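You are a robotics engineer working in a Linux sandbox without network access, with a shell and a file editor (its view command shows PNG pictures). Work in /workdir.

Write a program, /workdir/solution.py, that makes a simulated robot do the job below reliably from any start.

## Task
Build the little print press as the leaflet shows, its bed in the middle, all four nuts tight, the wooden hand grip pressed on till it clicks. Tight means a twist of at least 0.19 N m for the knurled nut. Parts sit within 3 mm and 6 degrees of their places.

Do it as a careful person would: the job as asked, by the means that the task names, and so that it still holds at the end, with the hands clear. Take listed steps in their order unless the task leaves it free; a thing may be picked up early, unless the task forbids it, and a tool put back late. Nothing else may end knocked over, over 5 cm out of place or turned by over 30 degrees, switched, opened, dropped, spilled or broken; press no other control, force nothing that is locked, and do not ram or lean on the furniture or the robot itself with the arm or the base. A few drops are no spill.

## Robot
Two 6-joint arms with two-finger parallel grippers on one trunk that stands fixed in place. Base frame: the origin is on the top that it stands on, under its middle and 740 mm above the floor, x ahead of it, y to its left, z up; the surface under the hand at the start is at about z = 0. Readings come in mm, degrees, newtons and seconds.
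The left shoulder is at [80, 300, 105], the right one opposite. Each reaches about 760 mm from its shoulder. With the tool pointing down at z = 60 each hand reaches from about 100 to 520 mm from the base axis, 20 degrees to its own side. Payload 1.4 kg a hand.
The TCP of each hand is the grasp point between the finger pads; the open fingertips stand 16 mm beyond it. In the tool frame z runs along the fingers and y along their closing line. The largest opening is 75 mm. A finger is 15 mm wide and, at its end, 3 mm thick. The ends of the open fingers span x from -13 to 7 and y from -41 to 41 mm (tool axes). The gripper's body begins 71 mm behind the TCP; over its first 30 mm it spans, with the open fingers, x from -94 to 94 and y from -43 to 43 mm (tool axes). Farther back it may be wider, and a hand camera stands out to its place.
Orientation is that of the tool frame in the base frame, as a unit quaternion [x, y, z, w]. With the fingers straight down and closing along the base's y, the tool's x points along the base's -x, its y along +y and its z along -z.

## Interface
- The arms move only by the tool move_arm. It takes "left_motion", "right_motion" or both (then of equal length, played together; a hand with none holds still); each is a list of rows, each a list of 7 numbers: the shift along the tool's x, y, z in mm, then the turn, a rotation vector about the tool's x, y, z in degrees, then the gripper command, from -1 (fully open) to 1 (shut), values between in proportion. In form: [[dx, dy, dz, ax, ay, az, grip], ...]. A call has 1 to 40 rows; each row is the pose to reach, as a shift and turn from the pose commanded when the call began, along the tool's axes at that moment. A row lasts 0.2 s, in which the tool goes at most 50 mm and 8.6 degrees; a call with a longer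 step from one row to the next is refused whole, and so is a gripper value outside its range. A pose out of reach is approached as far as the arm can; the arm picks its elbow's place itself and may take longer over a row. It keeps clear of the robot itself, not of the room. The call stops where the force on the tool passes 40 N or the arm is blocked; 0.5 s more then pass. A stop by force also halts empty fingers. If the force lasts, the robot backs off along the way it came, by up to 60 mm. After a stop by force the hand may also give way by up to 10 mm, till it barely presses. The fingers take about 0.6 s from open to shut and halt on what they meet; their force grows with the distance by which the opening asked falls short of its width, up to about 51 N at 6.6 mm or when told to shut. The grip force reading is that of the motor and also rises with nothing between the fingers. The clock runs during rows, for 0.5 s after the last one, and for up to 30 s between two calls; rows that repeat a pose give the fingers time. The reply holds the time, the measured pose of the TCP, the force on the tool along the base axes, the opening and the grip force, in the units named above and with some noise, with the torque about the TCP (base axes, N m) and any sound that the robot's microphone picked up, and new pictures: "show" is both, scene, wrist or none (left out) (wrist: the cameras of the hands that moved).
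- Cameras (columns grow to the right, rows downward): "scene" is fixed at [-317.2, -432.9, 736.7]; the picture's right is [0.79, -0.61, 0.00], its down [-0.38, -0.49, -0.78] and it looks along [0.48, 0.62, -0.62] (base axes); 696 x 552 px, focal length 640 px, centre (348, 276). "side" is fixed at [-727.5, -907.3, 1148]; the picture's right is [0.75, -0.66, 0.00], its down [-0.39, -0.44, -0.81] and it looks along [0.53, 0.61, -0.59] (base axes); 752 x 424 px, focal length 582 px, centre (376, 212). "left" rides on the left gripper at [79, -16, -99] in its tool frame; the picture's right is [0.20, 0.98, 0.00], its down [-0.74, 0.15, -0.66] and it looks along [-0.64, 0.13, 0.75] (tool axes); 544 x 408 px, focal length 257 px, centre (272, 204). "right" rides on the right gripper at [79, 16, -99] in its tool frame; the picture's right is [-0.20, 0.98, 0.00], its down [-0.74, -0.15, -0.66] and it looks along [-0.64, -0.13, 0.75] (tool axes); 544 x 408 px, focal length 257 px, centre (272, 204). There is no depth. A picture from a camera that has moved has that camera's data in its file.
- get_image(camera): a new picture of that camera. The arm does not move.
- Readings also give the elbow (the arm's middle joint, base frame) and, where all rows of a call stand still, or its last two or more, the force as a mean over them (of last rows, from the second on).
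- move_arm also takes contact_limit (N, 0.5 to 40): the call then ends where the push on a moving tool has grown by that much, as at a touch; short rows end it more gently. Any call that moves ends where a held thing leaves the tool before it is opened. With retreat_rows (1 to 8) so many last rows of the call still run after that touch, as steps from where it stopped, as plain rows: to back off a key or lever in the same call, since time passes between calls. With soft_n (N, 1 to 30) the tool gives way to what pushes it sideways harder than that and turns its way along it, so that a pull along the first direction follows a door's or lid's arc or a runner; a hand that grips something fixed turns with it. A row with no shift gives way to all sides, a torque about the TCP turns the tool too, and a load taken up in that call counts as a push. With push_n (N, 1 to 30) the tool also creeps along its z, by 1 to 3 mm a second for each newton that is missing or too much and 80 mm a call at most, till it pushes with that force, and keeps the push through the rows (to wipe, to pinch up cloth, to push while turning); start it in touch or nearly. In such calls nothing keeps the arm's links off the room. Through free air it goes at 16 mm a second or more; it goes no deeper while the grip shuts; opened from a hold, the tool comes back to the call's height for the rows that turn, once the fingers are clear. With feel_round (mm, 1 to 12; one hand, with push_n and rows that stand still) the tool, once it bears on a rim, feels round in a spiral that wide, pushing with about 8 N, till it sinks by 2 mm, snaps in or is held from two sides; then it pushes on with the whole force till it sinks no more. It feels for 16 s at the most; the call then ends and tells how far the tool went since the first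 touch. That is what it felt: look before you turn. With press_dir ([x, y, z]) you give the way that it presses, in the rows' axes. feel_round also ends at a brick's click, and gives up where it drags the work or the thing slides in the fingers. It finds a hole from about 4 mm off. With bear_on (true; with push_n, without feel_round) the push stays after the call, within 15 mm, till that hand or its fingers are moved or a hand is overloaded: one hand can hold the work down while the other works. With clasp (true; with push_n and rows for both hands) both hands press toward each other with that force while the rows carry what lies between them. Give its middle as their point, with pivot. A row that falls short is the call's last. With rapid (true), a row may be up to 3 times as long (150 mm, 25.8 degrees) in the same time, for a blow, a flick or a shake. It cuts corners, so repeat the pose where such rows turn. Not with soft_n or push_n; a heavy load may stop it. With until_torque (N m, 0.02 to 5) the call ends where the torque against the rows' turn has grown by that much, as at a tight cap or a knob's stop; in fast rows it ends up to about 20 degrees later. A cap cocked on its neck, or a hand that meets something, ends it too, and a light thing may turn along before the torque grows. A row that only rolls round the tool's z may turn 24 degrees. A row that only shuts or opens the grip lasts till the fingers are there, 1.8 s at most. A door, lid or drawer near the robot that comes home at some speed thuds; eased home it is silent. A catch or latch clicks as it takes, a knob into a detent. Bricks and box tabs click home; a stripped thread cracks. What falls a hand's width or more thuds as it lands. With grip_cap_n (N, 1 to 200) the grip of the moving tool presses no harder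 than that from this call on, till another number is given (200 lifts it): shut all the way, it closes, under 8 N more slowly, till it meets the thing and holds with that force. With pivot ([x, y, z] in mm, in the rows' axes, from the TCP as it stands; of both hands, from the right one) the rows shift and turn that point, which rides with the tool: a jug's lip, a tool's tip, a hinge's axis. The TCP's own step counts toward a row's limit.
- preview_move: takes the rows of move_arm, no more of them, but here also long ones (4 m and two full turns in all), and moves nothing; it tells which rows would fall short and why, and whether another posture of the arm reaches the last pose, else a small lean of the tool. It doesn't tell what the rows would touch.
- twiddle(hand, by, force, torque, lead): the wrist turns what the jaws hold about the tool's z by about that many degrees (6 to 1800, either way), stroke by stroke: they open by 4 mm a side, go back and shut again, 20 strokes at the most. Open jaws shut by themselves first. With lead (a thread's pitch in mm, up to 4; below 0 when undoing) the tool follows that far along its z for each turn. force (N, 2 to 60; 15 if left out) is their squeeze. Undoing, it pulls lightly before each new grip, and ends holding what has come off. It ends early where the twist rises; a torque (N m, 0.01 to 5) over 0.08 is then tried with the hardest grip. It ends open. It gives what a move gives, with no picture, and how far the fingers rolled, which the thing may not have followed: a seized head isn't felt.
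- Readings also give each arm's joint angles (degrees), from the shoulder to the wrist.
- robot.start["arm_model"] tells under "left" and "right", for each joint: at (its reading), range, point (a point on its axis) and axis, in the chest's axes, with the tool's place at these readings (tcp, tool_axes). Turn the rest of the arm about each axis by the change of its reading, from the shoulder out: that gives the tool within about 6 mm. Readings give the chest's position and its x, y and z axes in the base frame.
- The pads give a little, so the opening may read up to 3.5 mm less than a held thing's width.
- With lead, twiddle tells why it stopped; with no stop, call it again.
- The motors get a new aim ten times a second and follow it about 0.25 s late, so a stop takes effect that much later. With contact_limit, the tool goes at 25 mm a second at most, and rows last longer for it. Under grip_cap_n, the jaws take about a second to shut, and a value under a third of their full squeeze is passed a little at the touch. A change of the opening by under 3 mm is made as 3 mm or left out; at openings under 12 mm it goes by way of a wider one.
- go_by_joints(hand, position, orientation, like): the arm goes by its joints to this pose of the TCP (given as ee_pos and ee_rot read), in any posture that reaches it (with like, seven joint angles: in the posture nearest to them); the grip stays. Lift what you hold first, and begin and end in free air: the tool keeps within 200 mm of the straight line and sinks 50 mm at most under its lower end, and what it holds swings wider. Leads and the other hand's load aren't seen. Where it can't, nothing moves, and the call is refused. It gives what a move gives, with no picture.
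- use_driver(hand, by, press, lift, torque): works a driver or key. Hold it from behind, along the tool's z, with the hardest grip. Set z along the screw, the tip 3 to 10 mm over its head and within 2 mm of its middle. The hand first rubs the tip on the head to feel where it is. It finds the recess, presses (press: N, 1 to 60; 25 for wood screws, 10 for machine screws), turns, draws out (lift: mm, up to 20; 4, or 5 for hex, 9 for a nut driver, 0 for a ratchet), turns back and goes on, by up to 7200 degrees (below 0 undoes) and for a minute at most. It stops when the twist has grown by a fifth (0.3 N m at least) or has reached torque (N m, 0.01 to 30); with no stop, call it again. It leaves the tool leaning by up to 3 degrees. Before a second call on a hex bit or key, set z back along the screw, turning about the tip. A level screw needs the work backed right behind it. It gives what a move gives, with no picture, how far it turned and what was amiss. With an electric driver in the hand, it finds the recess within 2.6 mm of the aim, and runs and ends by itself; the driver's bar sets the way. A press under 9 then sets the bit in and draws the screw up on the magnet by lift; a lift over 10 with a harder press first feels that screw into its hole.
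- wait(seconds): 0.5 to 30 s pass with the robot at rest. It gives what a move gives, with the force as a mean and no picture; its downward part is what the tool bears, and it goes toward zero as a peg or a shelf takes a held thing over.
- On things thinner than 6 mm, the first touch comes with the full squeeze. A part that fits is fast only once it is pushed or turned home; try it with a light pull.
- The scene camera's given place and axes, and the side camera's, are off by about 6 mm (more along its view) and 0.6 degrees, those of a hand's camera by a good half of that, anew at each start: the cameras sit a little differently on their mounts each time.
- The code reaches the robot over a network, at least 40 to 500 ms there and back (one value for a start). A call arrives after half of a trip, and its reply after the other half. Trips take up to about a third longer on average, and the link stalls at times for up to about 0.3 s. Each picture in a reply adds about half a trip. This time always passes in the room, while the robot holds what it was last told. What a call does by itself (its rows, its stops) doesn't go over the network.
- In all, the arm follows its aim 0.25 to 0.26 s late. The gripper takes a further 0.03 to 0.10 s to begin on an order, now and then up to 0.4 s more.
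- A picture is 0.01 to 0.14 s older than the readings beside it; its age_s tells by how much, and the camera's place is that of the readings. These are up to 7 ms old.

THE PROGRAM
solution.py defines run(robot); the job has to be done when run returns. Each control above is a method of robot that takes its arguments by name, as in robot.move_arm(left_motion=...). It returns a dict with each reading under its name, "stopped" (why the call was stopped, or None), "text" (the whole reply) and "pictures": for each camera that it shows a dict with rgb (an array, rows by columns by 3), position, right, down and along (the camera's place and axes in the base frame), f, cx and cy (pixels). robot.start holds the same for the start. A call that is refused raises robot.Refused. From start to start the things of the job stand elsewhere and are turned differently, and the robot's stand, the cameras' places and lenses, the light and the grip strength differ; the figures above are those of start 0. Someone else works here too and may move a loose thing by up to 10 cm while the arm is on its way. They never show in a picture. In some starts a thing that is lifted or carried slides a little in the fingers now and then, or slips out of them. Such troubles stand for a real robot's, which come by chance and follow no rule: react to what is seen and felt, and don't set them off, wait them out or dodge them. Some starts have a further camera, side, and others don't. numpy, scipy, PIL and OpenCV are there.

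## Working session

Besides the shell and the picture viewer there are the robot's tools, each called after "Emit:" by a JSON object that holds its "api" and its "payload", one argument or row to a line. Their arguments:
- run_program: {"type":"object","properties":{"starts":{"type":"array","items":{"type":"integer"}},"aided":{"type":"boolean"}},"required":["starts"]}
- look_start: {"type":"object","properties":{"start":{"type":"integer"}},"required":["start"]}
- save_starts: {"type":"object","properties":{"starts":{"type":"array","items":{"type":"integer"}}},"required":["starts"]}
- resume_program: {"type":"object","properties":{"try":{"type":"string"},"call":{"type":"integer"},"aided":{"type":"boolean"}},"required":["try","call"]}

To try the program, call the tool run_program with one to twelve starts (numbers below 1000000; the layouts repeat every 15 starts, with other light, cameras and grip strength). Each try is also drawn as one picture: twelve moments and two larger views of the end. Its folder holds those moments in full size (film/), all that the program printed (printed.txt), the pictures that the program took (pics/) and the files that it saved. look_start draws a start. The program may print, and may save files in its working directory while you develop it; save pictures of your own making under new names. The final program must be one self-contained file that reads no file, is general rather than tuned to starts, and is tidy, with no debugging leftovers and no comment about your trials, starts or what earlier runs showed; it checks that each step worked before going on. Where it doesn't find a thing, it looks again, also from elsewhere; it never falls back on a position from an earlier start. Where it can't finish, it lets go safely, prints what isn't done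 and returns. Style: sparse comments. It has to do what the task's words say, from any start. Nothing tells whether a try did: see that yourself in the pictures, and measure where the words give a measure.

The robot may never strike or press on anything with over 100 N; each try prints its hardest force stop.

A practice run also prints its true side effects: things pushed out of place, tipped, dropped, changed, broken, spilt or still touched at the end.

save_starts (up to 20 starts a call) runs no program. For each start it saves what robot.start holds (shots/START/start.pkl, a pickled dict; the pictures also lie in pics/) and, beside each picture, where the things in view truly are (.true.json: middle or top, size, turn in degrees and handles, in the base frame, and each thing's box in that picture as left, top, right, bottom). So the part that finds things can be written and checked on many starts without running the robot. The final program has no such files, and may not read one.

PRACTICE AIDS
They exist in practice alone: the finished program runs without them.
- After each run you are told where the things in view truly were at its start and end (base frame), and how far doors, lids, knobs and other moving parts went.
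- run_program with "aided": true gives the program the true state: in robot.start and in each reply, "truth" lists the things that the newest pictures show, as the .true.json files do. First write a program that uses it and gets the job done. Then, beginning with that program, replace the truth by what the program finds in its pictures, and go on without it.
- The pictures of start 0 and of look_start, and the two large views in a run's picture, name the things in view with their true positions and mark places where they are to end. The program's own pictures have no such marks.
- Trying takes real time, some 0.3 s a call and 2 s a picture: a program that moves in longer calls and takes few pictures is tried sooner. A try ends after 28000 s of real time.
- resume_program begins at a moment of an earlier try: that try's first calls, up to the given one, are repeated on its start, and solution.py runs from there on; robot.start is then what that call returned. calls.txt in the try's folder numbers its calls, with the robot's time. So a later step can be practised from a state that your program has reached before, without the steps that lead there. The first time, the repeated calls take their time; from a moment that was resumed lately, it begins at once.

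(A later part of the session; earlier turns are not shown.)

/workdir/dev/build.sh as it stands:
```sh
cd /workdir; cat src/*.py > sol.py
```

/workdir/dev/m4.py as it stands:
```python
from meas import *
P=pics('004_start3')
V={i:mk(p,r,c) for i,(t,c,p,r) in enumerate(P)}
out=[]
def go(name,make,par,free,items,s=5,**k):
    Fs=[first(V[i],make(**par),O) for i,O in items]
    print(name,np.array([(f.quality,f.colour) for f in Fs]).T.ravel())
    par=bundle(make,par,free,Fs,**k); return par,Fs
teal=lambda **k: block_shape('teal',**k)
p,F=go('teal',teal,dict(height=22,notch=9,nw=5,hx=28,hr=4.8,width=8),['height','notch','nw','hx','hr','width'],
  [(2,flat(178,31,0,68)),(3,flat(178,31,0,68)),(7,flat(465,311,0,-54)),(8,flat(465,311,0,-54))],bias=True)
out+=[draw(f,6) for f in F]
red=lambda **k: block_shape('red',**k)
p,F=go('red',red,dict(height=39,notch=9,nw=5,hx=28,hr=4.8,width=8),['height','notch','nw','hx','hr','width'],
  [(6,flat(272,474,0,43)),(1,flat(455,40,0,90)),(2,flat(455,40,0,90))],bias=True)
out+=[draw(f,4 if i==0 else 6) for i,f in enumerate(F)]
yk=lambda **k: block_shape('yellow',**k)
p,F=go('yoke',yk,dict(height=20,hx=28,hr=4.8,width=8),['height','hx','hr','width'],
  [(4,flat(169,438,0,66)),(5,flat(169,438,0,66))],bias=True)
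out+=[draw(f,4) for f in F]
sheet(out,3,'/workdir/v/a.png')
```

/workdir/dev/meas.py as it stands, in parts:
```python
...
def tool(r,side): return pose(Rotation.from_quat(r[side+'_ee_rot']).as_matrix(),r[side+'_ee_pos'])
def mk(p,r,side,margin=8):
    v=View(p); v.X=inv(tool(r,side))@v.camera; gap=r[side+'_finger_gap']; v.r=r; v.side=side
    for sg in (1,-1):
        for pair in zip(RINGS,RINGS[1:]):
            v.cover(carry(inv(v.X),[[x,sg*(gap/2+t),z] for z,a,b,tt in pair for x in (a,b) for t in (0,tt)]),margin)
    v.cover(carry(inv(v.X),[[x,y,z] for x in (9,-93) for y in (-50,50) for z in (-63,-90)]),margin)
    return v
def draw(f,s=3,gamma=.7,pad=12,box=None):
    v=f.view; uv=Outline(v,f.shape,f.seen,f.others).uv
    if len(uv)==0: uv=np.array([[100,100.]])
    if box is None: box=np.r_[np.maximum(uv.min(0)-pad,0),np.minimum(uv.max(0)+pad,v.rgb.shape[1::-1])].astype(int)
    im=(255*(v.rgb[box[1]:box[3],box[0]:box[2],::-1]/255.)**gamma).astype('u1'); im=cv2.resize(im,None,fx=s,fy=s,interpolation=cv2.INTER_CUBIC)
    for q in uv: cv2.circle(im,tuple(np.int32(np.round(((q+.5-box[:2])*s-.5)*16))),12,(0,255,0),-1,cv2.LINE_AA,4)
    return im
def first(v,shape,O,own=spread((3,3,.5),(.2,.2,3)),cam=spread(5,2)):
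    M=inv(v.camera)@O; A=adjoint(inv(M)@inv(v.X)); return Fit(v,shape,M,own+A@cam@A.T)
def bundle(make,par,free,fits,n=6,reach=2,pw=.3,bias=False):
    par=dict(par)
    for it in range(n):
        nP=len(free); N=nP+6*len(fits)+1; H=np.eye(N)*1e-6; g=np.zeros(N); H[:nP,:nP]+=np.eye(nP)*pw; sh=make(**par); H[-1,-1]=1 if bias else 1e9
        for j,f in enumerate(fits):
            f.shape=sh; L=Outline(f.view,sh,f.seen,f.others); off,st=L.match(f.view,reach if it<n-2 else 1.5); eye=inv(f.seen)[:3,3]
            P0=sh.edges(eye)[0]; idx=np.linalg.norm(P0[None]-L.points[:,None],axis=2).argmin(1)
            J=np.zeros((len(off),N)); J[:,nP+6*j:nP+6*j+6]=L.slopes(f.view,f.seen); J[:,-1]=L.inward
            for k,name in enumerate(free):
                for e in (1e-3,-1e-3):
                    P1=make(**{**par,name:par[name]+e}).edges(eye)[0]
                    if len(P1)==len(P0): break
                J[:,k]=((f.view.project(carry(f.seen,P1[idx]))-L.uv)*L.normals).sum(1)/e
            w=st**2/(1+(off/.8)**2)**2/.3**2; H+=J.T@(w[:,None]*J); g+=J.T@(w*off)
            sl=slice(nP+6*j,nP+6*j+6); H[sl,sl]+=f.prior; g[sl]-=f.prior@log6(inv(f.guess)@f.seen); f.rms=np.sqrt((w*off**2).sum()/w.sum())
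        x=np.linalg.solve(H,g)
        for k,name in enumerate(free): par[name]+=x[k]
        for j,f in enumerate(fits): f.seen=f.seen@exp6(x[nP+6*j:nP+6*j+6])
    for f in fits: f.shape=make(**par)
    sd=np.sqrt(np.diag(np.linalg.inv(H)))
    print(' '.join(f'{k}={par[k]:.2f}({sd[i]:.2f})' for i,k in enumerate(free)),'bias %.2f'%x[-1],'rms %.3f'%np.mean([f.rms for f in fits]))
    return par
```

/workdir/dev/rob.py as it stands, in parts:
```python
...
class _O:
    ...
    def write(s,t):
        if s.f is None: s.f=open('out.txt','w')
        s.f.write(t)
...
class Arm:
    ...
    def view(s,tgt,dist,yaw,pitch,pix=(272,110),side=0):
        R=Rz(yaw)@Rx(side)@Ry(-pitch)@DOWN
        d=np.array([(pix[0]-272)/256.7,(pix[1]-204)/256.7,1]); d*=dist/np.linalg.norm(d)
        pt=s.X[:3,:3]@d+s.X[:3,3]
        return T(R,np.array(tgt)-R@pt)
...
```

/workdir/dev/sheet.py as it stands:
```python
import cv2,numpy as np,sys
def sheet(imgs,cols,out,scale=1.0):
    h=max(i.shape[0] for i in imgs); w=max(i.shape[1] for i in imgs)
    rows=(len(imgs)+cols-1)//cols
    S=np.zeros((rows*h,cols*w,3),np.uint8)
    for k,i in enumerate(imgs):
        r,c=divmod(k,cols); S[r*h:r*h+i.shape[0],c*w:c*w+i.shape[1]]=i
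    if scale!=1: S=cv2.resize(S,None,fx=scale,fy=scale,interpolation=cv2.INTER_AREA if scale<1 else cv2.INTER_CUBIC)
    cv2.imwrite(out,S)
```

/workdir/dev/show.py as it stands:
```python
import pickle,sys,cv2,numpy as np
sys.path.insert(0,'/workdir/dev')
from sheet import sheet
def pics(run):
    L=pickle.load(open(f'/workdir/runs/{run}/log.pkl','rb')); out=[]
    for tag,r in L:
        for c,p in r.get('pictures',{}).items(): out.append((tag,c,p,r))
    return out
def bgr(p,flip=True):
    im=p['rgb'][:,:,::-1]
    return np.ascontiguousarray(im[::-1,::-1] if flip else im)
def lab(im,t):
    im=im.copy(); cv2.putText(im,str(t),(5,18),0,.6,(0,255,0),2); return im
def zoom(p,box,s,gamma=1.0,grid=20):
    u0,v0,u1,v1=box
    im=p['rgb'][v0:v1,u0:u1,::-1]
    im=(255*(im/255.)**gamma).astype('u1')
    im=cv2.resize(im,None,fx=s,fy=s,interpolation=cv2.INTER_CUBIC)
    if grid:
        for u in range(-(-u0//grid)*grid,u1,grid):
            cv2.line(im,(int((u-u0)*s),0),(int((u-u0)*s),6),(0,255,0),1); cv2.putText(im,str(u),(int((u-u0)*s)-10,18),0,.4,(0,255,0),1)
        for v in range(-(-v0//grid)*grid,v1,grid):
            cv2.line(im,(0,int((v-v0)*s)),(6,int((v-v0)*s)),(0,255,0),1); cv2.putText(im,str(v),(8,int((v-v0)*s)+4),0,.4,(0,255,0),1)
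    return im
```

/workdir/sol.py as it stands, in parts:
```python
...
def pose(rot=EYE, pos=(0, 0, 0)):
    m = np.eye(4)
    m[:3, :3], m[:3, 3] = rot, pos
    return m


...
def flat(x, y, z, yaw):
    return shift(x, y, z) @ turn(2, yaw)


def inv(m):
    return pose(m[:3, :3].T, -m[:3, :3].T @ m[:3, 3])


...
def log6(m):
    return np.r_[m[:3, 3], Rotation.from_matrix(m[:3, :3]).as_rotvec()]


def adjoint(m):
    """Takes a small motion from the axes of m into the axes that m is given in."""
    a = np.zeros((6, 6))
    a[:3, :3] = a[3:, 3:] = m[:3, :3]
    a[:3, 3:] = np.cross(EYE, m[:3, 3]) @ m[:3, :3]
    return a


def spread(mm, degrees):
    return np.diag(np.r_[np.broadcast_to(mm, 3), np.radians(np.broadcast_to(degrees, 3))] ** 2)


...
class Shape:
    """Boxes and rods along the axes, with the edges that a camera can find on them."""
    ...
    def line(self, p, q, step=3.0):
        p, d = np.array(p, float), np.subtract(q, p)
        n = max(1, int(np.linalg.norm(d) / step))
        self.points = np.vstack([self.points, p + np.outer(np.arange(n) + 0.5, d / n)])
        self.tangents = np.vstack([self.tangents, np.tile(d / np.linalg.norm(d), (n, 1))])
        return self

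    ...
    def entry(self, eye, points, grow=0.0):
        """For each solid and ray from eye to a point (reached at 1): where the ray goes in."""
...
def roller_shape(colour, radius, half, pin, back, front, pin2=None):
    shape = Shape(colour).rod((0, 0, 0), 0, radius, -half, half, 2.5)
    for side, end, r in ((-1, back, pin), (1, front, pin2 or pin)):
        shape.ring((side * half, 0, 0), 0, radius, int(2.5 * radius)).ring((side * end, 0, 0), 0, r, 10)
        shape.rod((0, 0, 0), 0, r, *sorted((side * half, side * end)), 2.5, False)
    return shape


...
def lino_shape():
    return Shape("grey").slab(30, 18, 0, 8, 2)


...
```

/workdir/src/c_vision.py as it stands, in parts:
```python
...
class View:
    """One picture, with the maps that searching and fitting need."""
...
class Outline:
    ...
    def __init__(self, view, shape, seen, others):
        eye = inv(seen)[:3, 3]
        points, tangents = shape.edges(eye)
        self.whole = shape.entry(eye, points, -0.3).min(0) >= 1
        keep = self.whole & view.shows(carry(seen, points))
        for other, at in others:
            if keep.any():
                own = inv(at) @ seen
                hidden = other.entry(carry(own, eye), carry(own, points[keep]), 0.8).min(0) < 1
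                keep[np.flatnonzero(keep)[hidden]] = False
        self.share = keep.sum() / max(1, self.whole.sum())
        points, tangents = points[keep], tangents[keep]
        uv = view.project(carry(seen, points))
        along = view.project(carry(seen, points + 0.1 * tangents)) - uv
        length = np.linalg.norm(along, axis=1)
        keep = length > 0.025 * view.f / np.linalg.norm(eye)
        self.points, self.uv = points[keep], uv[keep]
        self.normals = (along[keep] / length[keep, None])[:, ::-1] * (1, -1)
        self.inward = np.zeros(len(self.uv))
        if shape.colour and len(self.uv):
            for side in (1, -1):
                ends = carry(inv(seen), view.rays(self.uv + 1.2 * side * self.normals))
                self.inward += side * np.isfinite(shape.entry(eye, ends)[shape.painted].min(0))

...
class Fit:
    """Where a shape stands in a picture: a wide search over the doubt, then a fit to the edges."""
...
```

View /workdir/v/a.png

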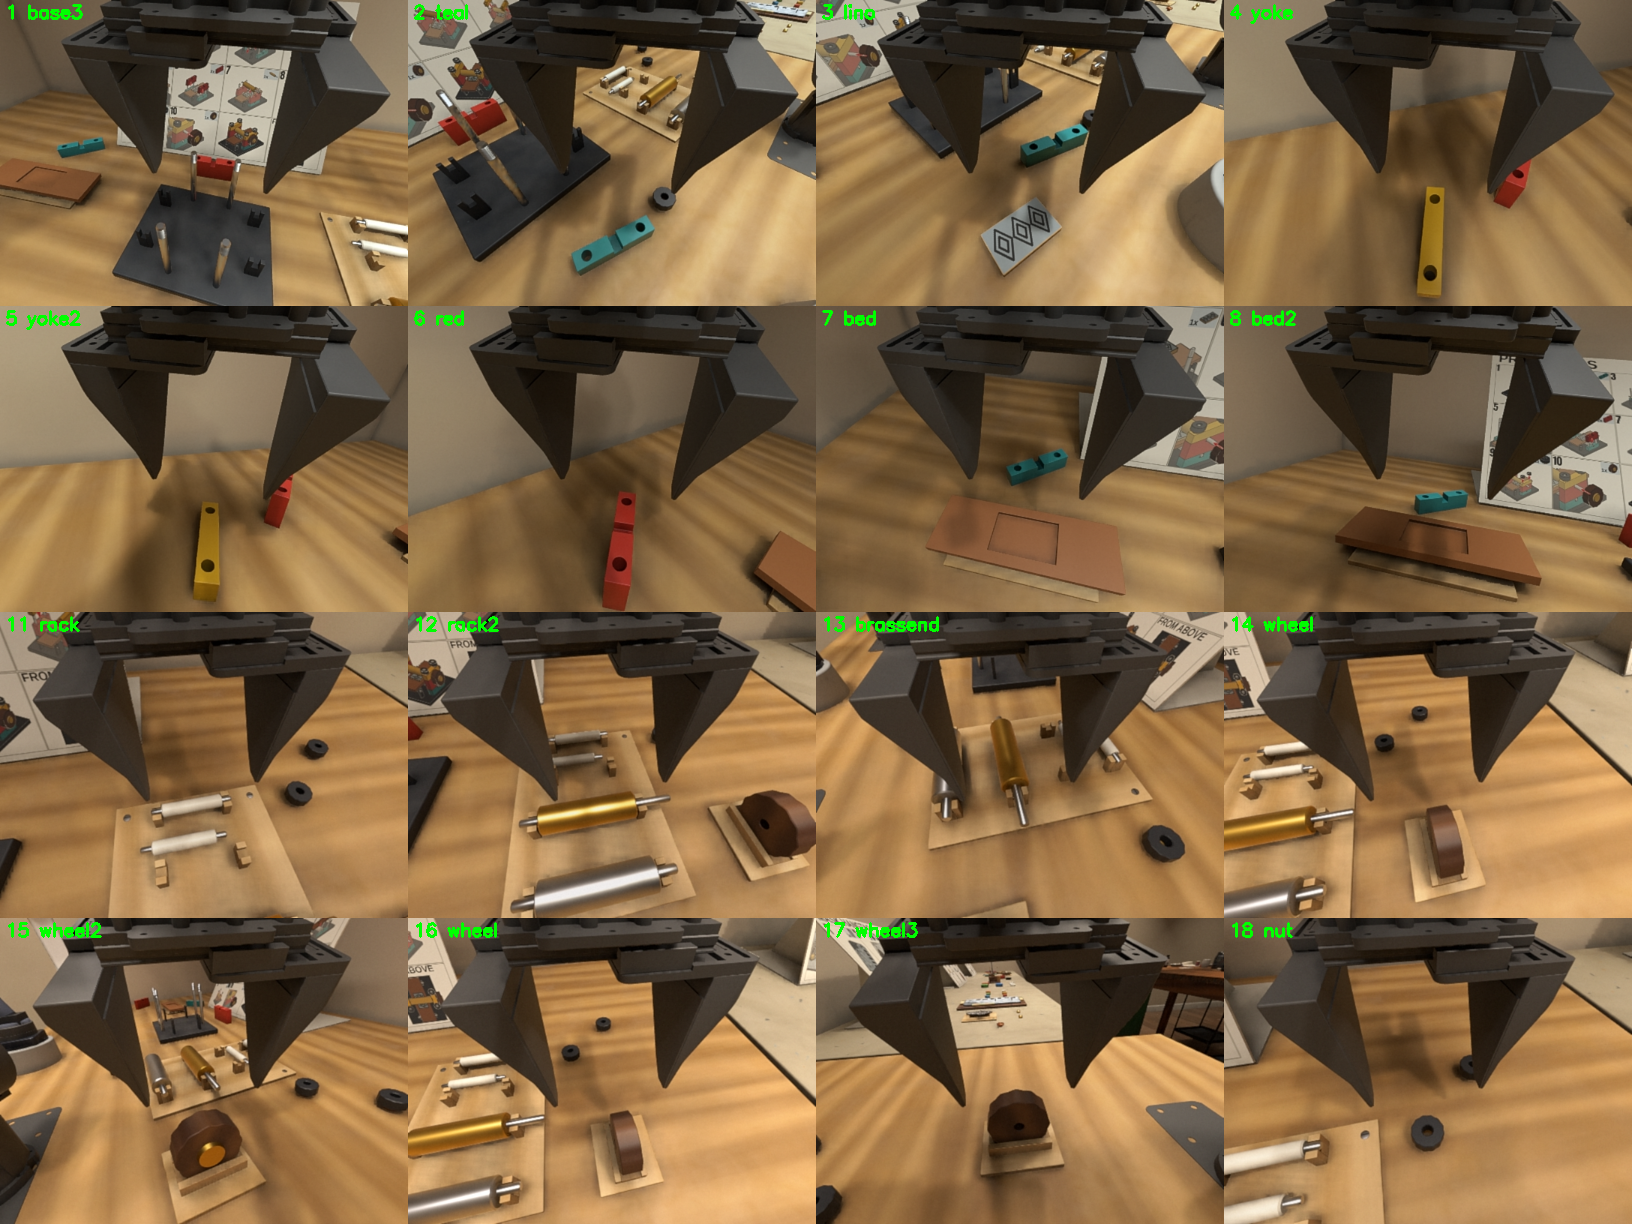

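```bash
cd /workdir/dev; sed -i 's/^    par=dict(par)$/    par={k:v+(0.0137*(1+i*.37) if k in free else 0) for i,(k,v) in enumerate(par.items())}/' meas.py; rm ../v/a.png; python m4.py
```

```text
teal [0.91 0.92 0.93 0.99 0.5  0.38 0.81 0.79]
height=21.87(0.12) notch=8.82(0.11) nw=4.63(0.03) hx=28.22(0.05) hr=4.70(0.03) width=7.89(0.03) bias -0.07 rms 0.167
red [0.93 0.73 0.88 0.97 0.58 0.84]
height=38.06(0.15) notch=8.11(0.10) nw=4.48(0.04) hx=28.10(0.05) hr=4.71(0.03) width=7.92(0.03) bias 0.02 rms 0.212
yoke [0.99 0.99 0.76 0.6 ]
height=19.56(0.29) hx=28.04(0.04) hr=4.77(0.02) width=7.86(0.06) bias -0.12 rms 0.194
```

View /workdir/v/a.png

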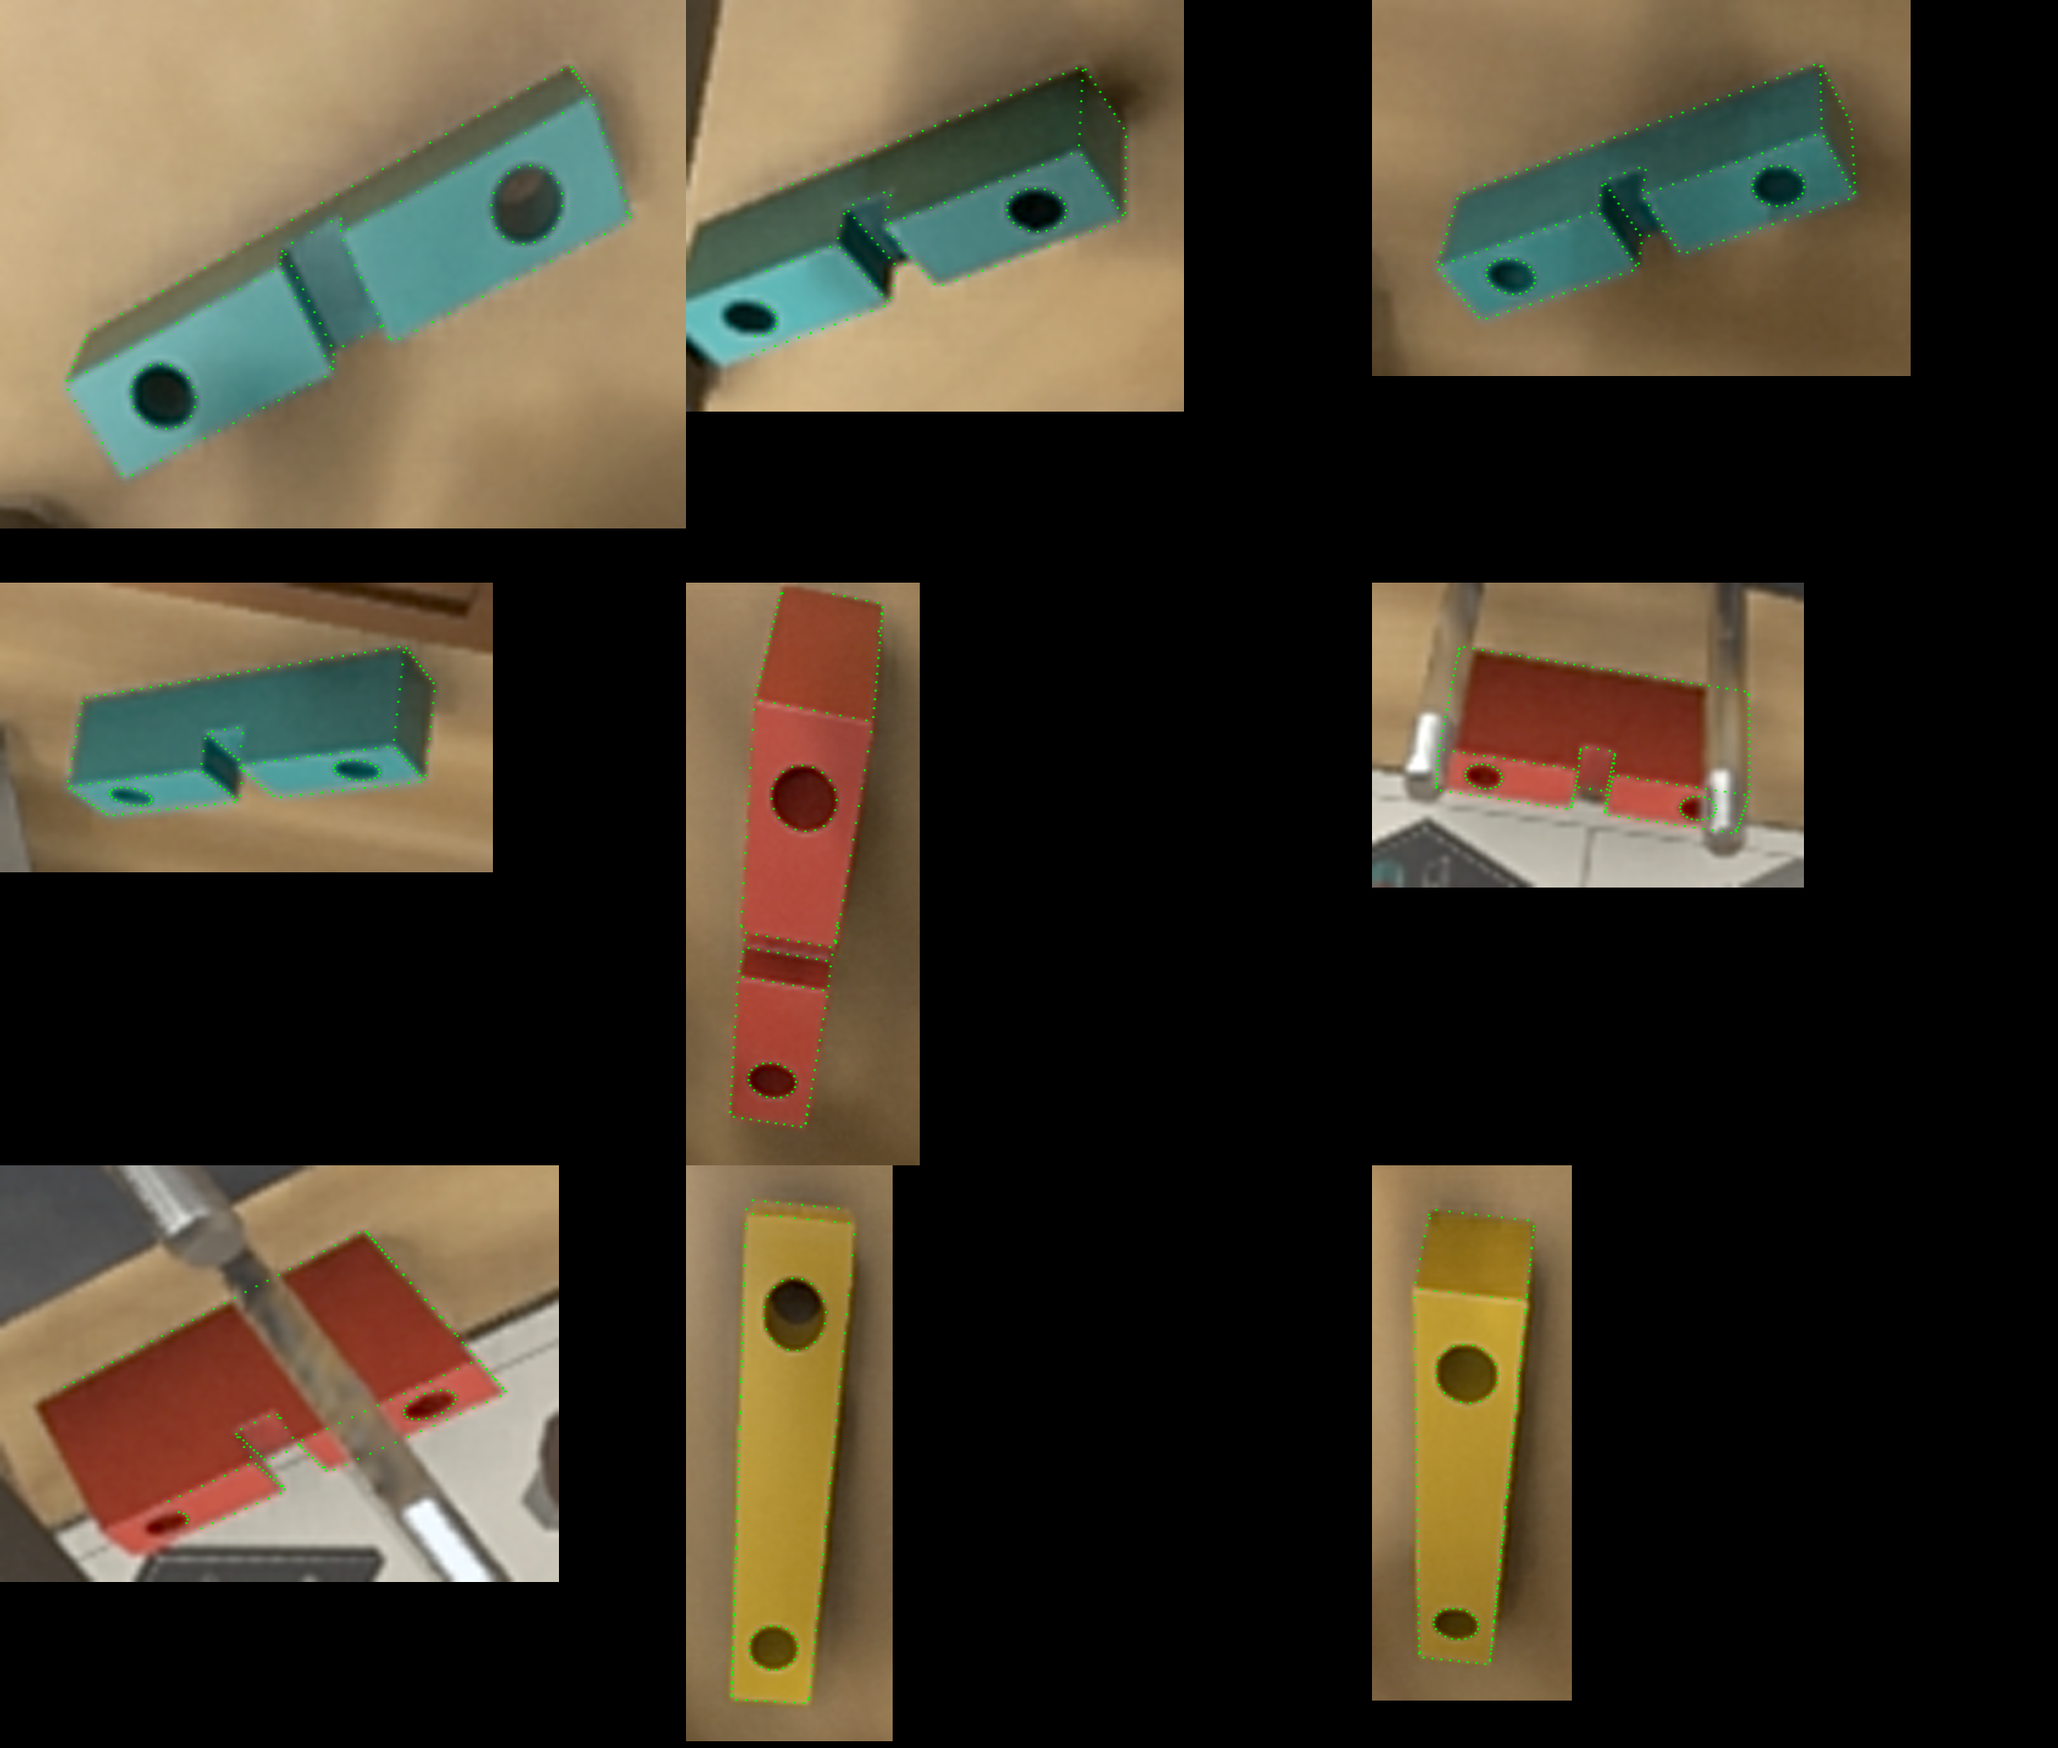

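```bash
cd /workdir/dev; cat > m5.py <<'E'
from meas import *
P=pics('004_start3')
V={i:mk(p,r,c) for i,(t,c,p,r) in enumerate(P)}
out=[]
def go(name,make,par,free,items,own=spread((3,3,.5),(.2,.2,3)),**k):
    Fs=[first(V[i],make(**par),O,own) for i,O in items]
    print(name,np.array([(f.quality,f.colour) for f in Fs]).T.ravel())
    par=bundle(make,par,free,Fs,**k); return par,Fs
def fitin(f,w=400,h=300):
    im=draw(f,5); k=min(w/im.shape[1],h/im.shape[0]); return draw(f,5*k)
p,F=go('brass',lambda **k:roller_shape('brass',**k),dict(radius=13,half=42,pin=4,back=61,front=80,pin2=3.5),['half','pin','back','pin2'],[(i,flat(285,-215.5,22,-90)) for i in (12,13,14,16)])
out+=[fitin(f) for f in F[:2]]
p,F=go('steel',lambda **k:roller_shape('grey',**k),dict(radius=13,half=42,pin=4,back=61,front=61),['half','pin','radius'],[(i,flat(225,-215,22,-90)) for i in (12,16,15)])
out+=[fitin(f) for f in F[:2]]
p,F=go('white',lambda **k:roller_shape('white',**k),dict(radius=6,half=27,pin=3,back=38,front=38),['half','pin','radius'],[(11,flat(390,-215,21,-90)),(11,flat(361,-203,11,-90-12)),(14,flat(361,-203,11,-102))])
out+=[fitin(f) for f in F[:2]]
p,F=go('bed',bed_shape,dict(rx=31,ry=19,width=28),['rx','ry','width'],[(i,flat(370,310,13,90)) for i in (7,8)])
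out+=[fitin(f) for f in F[:2]]
p,F=go('lino',lambda:lino_shape(),{},[],[(3,flat(143,128,0,77))])
out+=[fitin(f) for f in F[:1]]
p,F=go('nut',nut_shape,dict(r=12.7,z0=5,hr=4.2),['r','z0','hr'],[(18,flat(387,-328,0,0)),(13,flat(387,-328,0,0)),(11,flat(387,-328,0,0)),(2,flat(160,-40,0,0))][:3])
out+=[fitin(f) for f in F[:3]]
p,F=go('wheel',wheel_shape,dict(r=25,half=9,hr=3.5,cr=9,ch=4),['r','half','hr','cr','ch'],[(i,flat(242,-360,33,-90)) for i in (12,14,15,16,17)],own=spread(4,(.2,.2,3)))
out+=[fitin(f) for f in F[:5] if f is not F[3]]
for f in F: print((f.view.camera@f.seen)[:3,3])
sheet(out,4,'/workdir/v/a.png')
E
rm ../v/a.png; python m5.py
```

```text
brass [0.82 0.72 0.84 0.84 0.79 0.84 0.83 0.9 ]
half=42.15(0.07) pin=3.47(0.07) back=60.15(0.18) pin2=3.92(0.03) bias 0.00 rms 0.234
steel [0.82 0.79 0.85 0.06 0.   0.07]
half=42.54(0.06) pin=3.90(0.03) radius=12.87(0.02) bias -0.00 rms 0.257
white [0.6  0.55 0.47 0.87 0.83 0.86]
half=27.44(0.09) pin=2.57(0.04) radius=5.47(0.03) bias 0.00 rms 0.329
bed [0.92 0.93 0.92 0.91]
rx=30.88(0.04) ry=18.54(0.04) width=27.69(0.04) bias 0.00 rms 0.172
lino [0.76 0.82]
 bias 0.00 rms 0.160
nut [0.8  0.8  0.93 0.61 0.38 0.46]
r=12.83(0.21) z0=6.30(0.18) hr=4.49(0.08) bias -0.00 rms 0.284
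wheel [0.52 0.73 0.43 0.74 0.61 0.48 0.71 0.63 0.76 0.57]
r=26.20(0.41) half=9.55(0.15) hr=4.44(0.08) cr=9.82(0.17) ch=4.20(0.10) bias -0.00 rms 0.328
[ 241.78 -365.18   33.21]
[ 238.95 -372.02   36.56]
[ 238.36 -374.66   32.93]
[ 240.37 -371.69   36.15]
[ 241.77 -374.33   35.24]
```

View /workdir/v/a.png

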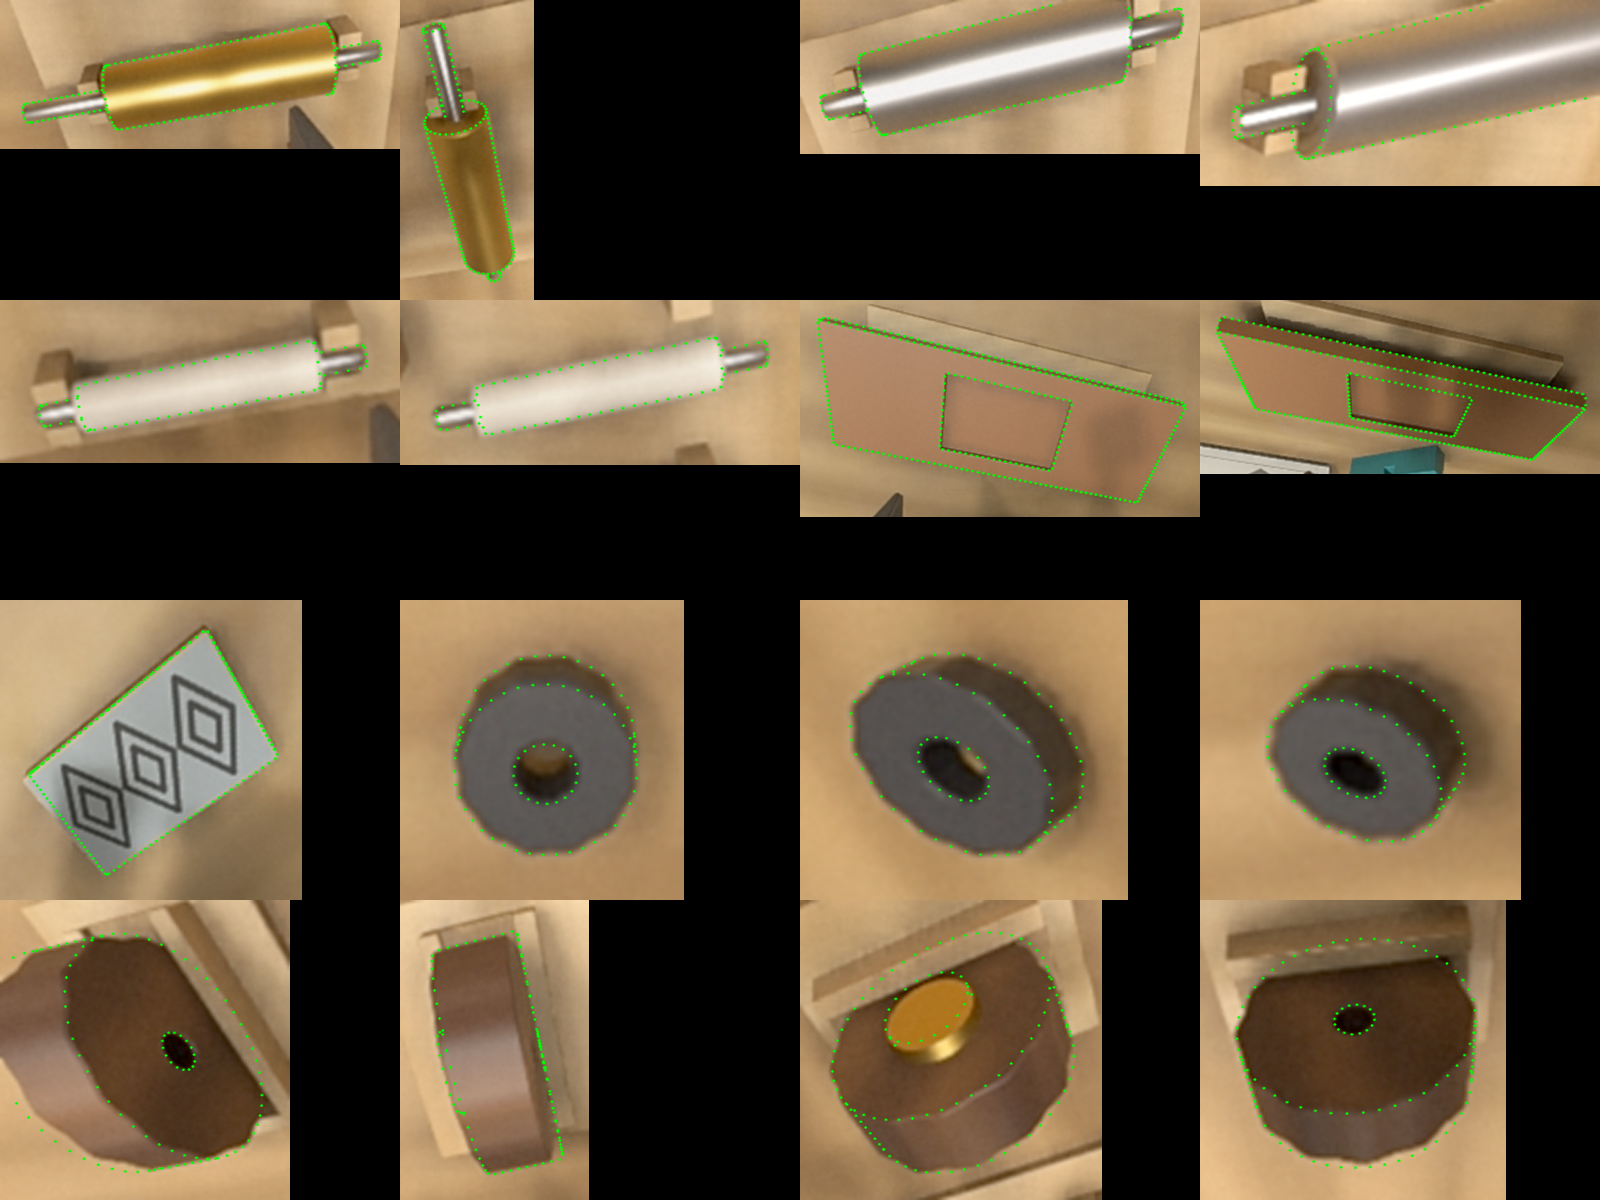

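```bash
cd /workdir
cd dev; cat > t2.py <<'E'
from meas import *
from show import *
P=pics('005_start13')
G=[(p,r) for t,c,p,r in P if t=='gap']
p,r=G[0]
im=zoom(p,(60,140,500,408),3,.55,20)
print([r['left_finger_gap'] for p,r in G])
cv2.imwrite('/workdir/v/a.png',im)
import pickle
for s in range(0,55,6):
    st=pickle.load(open(f'/workdir/shots/{s}/start.pkl','rb')); print(st['chest position'],st['chest axes'],st['left_finger_gap'],st['pictures']['left']['f'],st['pictures']['scene']['f'],list(st['pictures']))
E
python t2.py
```

```text
[75.0, 56.0, 38.0, 19.0, 0.0]
[0.1, 0.0, 105.0] [[1.0, 0.0, 0.0], [0.0, 1.0, 0.0], [0.0, 0.0, 1.0]] 74.9 256.7 640.5 ['scene', 'right', 'left', 'side']
[0.0, 0.1, 104.9] [[1.0, 0.0, 0.0], [0.0, 1.0, 0.0], [0.0, 0.0, 1.0]] 74.9 256.7 758.3 ['scene', 'right', 'left', 'side']
[-0.1, 0.1, 104.9] [[1.0, 0.0, 0.0], [0.0, 1.0, 0.0], [0.0, 0.0, 1.0]] 75.1 256.7 655.4 ['scene', 'right', 'left', 'side']
[0.1, 0.1, 104.8] [[1.0, 0.0, 0.0], [0.0, 1.0, 0.0], [0.0, 0.0, 1.0]] 75.1 256.7 758.3 ['scene', 'right', 'left', 'side']
[0.1, 0.1, 105.0] [[1.0, 0.0, 0.0], [0.0, 1.0, 0.0], [0.0, 0.0, 1.0]] 74.9 256.7 602.3 ['scene', 'right', 'left', 'side']
[0.1, -0.1, 104.9] [[1.0, 0.0, 0.0], [0.0, 1.0, 0.0], [0.0, 0.0, 1.0]] 75.1 256.7 758.3 ['scene', 'right', 'left', 'side']
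[-0.1, -0.1, 104.9] [[1.0, 0.0, 0.0], [0.0, 1.0, 0.0], [0.0, 0.0, 1.0]] 74.9 256.7 758.3 ['scene', 'right', 'left', 'side']
[-0.1, 0.0, 105.0] [[1.0, 0.0, 0.0], [0.0, 1.0, 0.0], [0.0, 0.0, 1.0]] 75.0 256.7 758.3 ['scene', 'right', 'left', 'side']
[0.1, -0.2, 105.1] [[1.0, 0.0, 0.0], [0.0, 1.0, 0.0], [0.0, 0.0, 1.0]] 75.0 256.7 758.3 ['scene', 'right', 'left', 'side']
[0.2, -0.2, 105.0] [[1.0, 0.0, 0.0], [0.0, 1.0, 0.0], [0.0, 0.0, 1.0]] 74.9 256.7 758.3 ['scene', 'right', 'left', 'side']
```

View /workdir/v/a.png

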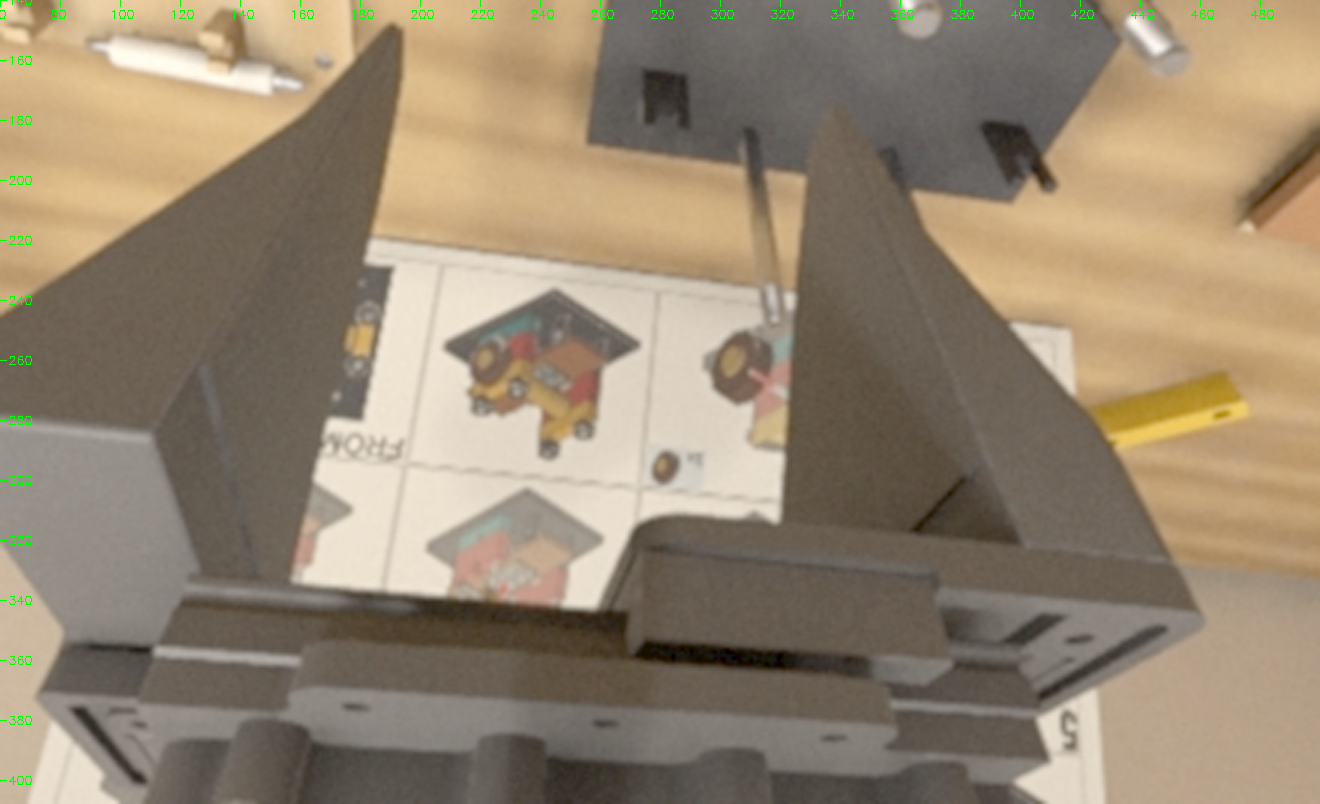

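```bash
cd /workdir; python - <<'E'
import re
s=open('src/c_vision.py').read()
s=s.replace("shape.entry(eye, points, -0.3).min(0) >= 1","shape.entry(eye, points, -0.3).min(0, initial=np.inf) >= 1")
open('src/c_vision.py','w').write(s)
E
sh dev/build.sh; cd dev; cat > m6.py <<'E'
from meas import *
import json
XL=pose(Rotation.from_matrix([[.202,-.739,-.643],[.979,.151,.133],[0,-.657,.754]]).as_matrix(),(79,-16,-99))
Xs={'left':[],'right':[]}; items=[]
for s in range(55):
    st=pickle.load(open(f'/workdir/shots/{s}/start.pkl','rb'))
    for side in Xs:
        v=View(st['pictures'][side]); X=inv(tool(st,side))@v.camera; Xs[side].append(X)
        if s<55: items.append((side,v,X))
        v.tint=None
for side in Xs:
    A=np.array(Xs[side]); R=Rotation.from_matrix(A[:,:3,:3]); print(side,A[:,:3,3].mean(0),A[:,:3,3].std(0),np.round(R.mean().as_matrix(),4).tolist(),np.degrees((R.mean().inv()*R).as_rotvec()).std(0), R.mean().as_euler('xyz',degrees=True))
    Xs[side]=pose(R.mean().as_matrix(),A[:,:3,3].mean(0))
ZI=[15.5,11,5,-1,-9,-17,-27]; ZO=[15.5,9,2,-5,-13,-22,-31]
def fingers(m,gap=75,**k):
    sh=Shape()
    for nm,sg in (('a',1),('b',-1)):
        y=sg*m
        I=[(k[f'{nm}i{i}'],y*gap/2,z) for i,z in enumerate(ZI)]; O=[(7.5,y*(gap/2+k[f'{nm}o{i}']),z) for i,z in enumerate(ZO)]
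        for L in (I,O):
            for p,q in zip(L,L[1:]): sh.line(p,q,2.03)
        sh.line((k[nm+'t'],y*(gap/2+.5),16),(k[nm+'t'],y*(gap/2+2.5),16),.9)
    return sh
par={}
for nm in 'ab':
    for i,z in enumerate(ZI): par[f'{nm}i{i}']=np.interp(-z,[-16,1,17,38],[-6,-17,-27,-46])
    for i,z in enumerate(ZO): par[f'{nm}o{i}']=np.interp(-z,[-16,1,17,38],[3,7.5,13,20])
    par[nm+'t']=-6
res={}
for side,m in (('left',1),('right',-1)):
    p=dict(par)
    for rnd in range(2):
        Fs=[Fit(v,fingers(m,**p),inv(Xs[side]),adjoint(Xs[side])@spread(3.5,.4)@adjoint(Xs[side]).T) for sd,v,X in items if sd==side]
        print(np.percentile([f.quality for f in Fs],[0,10,50,90]))
        p=bundle(lambda **k:fingers(m,**k),p,list(p),Fs,n=4,reach=3 if rnd==0 else 2,pw=.02)
    D=np.array([log6(inv(Xs[side])@inv(f.seen)) for f in Fs]); D[:,3:]=np.degrees(D[:,3:])
    G=np.array([log6(inv(Xs[side])@X) for sd,v,X in items if sd==side]); G[:,3:]=np.degrees(G[:,3:])
    print('mean',D.mean(0),'sd',D.std(0),'corr with given',[np.corrcoef(D[:,i],G[:,i])[0,1].round(2) for i in range(6)])
    print(D[[0,15,30,45,13,28]]); print(G[[0,15,30,45,13,28]])
    res[side]=draw(Fs[3],2,box=(60,130,500,340))
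sheet(list(res.values()),1,'/workdir/v/a.png')
E
rm ../v/a.png; time python m6.py
```

```text
left [ 78.91 -16.47 -98.91] [0.82 0.76 0.27] [[0.2022, -0.7387, -0.643], [0.9793, 0.1524, 0.133], [-0.0002, -0.6566, 0.7543]] [0.06 0.06 0.07] [-41.04   0.01  78.33]
right [ 79.06  16.28 -99.43] [0.79 0.7  0.31] [[-0.2026, -0.7386, -0.6429], [0.9793, -0.1524, -0.1335], [0.0006, -0.6567, 0.7542]] [0.07 0.07 0.07] [-41.05  -0.04 101.69]
[0.53 0.57 0.64 0.69]
ai0=-3.36(0.67) ai1=-7.49(0.68) ai2=-13.04(0.66) ai3=-17.95(0.60) ai4=-23.63(0.59) ai5=-29.41(0.60) ai6=-36.56(0.60) ao0=2.65(0.24) ao1=3.83(0.24) ao2=5.11(0.24) ao3=6.24(0.24) ao4=8.00(0.25) ao5=11.88(0.26) ao6=15.60(0.26) at=-8.95(0.15) bi0=-9.26(0.82) bi1=-13.10(0.87) bi2=-18.31(0.75) bi3=-21.61(0.65) bi4=-25.40(0.65) bi5=-29.26(0.65) bi6=-34.08(0.67) bo0=1.96(0.11) bo1=3.20(0.11) bo2=4.45(0.10) bo3=5.60(0.11) bo4=8.78(0.12) bo5=11.10(0.11) bo6=15.02(0.12) bt=-8.74(0.26) bias 0.00 rms 0.147
[0.81 0.88 0.91 0.93]
ai0=-3.70(0.72) ai1=-8.09(0.70) ai2=-13.55(0.67) ai3=-18.47(0.62) ai4=-24.08(0.60) ai5=-29.83(0.61) ai6=-36.94(0.61) ao0=1.73(0.25) ao1=3.12(0.25) ao2=4.36(0.25) ao3=5.56(0.25) ao4=7.15(0.25) ao5=10.96(0.26) ao6=14.73(0.26) at=-9.66(0.15) bi0=-9.30(0.88) bi1=-13.13(0.91) bi2=-18.52(0.77) bi3=-21.89(0.67) bi4=-25.78(0.68) bi5=-29.67(0.68) bi6=-34.52(0.69) bo0=1.40(0.12) bo1=2.83(0.11) bo2=4.03(0.11) bo3=5.25(0.11) bo4=6.77(0.12) bo5=10.52(0.13) bo6=14.27(0.13) bt=-9.62(0.32) bias 0.00 rms 0.123
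mean [ 0.52 -0.24 -0.08  0.04 -0.01 -0.06] sd [1.96 2.17 4.05 0.17 0.16 0.19] corr with given [np.float64(0.18), np.float64(0.1), np.float64(-0.43), np.float64(0.02), np.float64(-0.01), np.float64(0.09)]
[[-0.87 -1.    3.62  0.12 -0.1   0.18]
 [-0.47 -0.12  4.81  0.25 -0.1  -0.27]
 [ 1.29  0.66 -6.56 -0.07  0.02 -0.2 ]
 [ 0.77 -3.93 -0.04 -0.1  -0.11 -0.07]
 [ 3.32  2.4   2.73 -0.05  0.17 -0.2 ]
 [-0.33 -2.61  0.64  0.16 -0.09 -0.18]]
[[-0.73 -0.61 -0.71 -0.16  0.17  0.13]
 [-0.   -0.66 -0.75  0.01 -0.01  0.  ]
 [ 0.25  0.69  1.05  0.04  0.    0.01]
 [-0.22  0.74  0.7   0.02 -0.06 -0.06]
 [ 0.76  0.26  0.02  0.03  0.02 -0.01]
 [-0.33 -0.36 -0.24  0.06  0.04  0.  ]]
[0.54 0.59 0.62 0.67]
ai0=-0.62(0.66) ai1=-5.17(0.68) ai2=-10.61(0.68) ai3=-15.81(0.61) ai4=-21.44(0.60) ai5=-27.24(0.61) ai6=-34.43(0.61) ao0=3.92(0.25) ao1=5.04(0.25) ao2=6.31(0.25) ao3=7.39(0.25) ao4=9.35(0.25) ao5=13.27(0.26) ao6=16.97(0.26) at=-8.49(0.16) bi0=-11.67(0.87) bi1=-15.62(0.87) bi2=-20.42(0.70) bi3=-23.15(0.64) bi4=-27.11(0.66) bi5=-30.91(0.65) bi6=-35.71(0.67) bo0=2.13(0.11) bo1=3.31(0.11) bo2=4.59(0.11) bo3=5.74(0.11) bo4=8.57(0.12) bo5=11.55(0.11) bo6=15.40(0.12) bt=-6.94(0.86) bias 0.00 rms 0.146
[0.84 0.87 0.9  0.93]
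ai0=8.79(0.68) ai1=-2.82(0.31) ai2=-8.08(0.28) ai3=-13.60(0.28) ai4=-19.40(0.26) ai5=-25.11(0.28) ai6=-32.27(0.29) ao0=3.60(0.14) ao1=4.84(0.14) ao2=6.08(0.14) ao3=7.26(0.14) ao4=8.81(0.16) ao5=12.59(0.18) ao6=16.36(0.18) at=-9.79(0.17) bi0=-13.85(0.95) bi1=-17.84(0.88) bi2=-22.45(0.73) bi3=-25.33(0.68) bi4=-29.21(0.69) bi5=-33.07(0.69) bi6=-37.88(0.71) bo0=1.14(0.13) bo1=2.48(0.12) bo2=3.72(0.12) bo3=4.95(0.12) bo4=6.47(0.13) bo5=10.22(0.14) bo6=14.02(0.14) bt=-8.39(0.58) bias 0.00 rms 0.123
mean [-1.17 -0.25 -0.55  0.03 -0.01  0.02] sd [1.74 2.1  3.5  0.22 0.19 0.2 ] corr with given [np.float64(0.11), np.float64(-0.09), np.float64(0.03), np.float64(-0.21), np.float64(0.0), np.float64(0.18)]
[[-0.22  3.21  3.61  0.02 -0.42 -0.17]
 [-2.87  2.19 -0.23  0.11  0.23 -0.21]
 [-2.97 -1.47 -8.69  0.06  0.05  0.25]
 [ 1.64 -2.12 -2.7   0.    0.21  0.11]
 [ 0.11  0.99  3.43  0.06 -0.04  0.25]
 [-3.04  2.42 -1.42  0.18  0.01 -0.1 ]]
[[-0.33 -0.52 -0.26  0.04  0.12  0.06]
 [ 0.06 -0.66 -0.57 -0.15  0.08 -0.01]
 [-0.02  0.72  0.56  0.1  -0.01  0.04]
 [-0.47  0.74  0.63  0.05  0.   -0.08]
 [ 0.85 -0.19  0.18 -0.01  0.02  0.01]
 [-0.69 -0.87 -0.57 -0.12 -0.02 -0.06]]
real	0m45.254s
user	1m21.191s
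sys	0m1.854s
```

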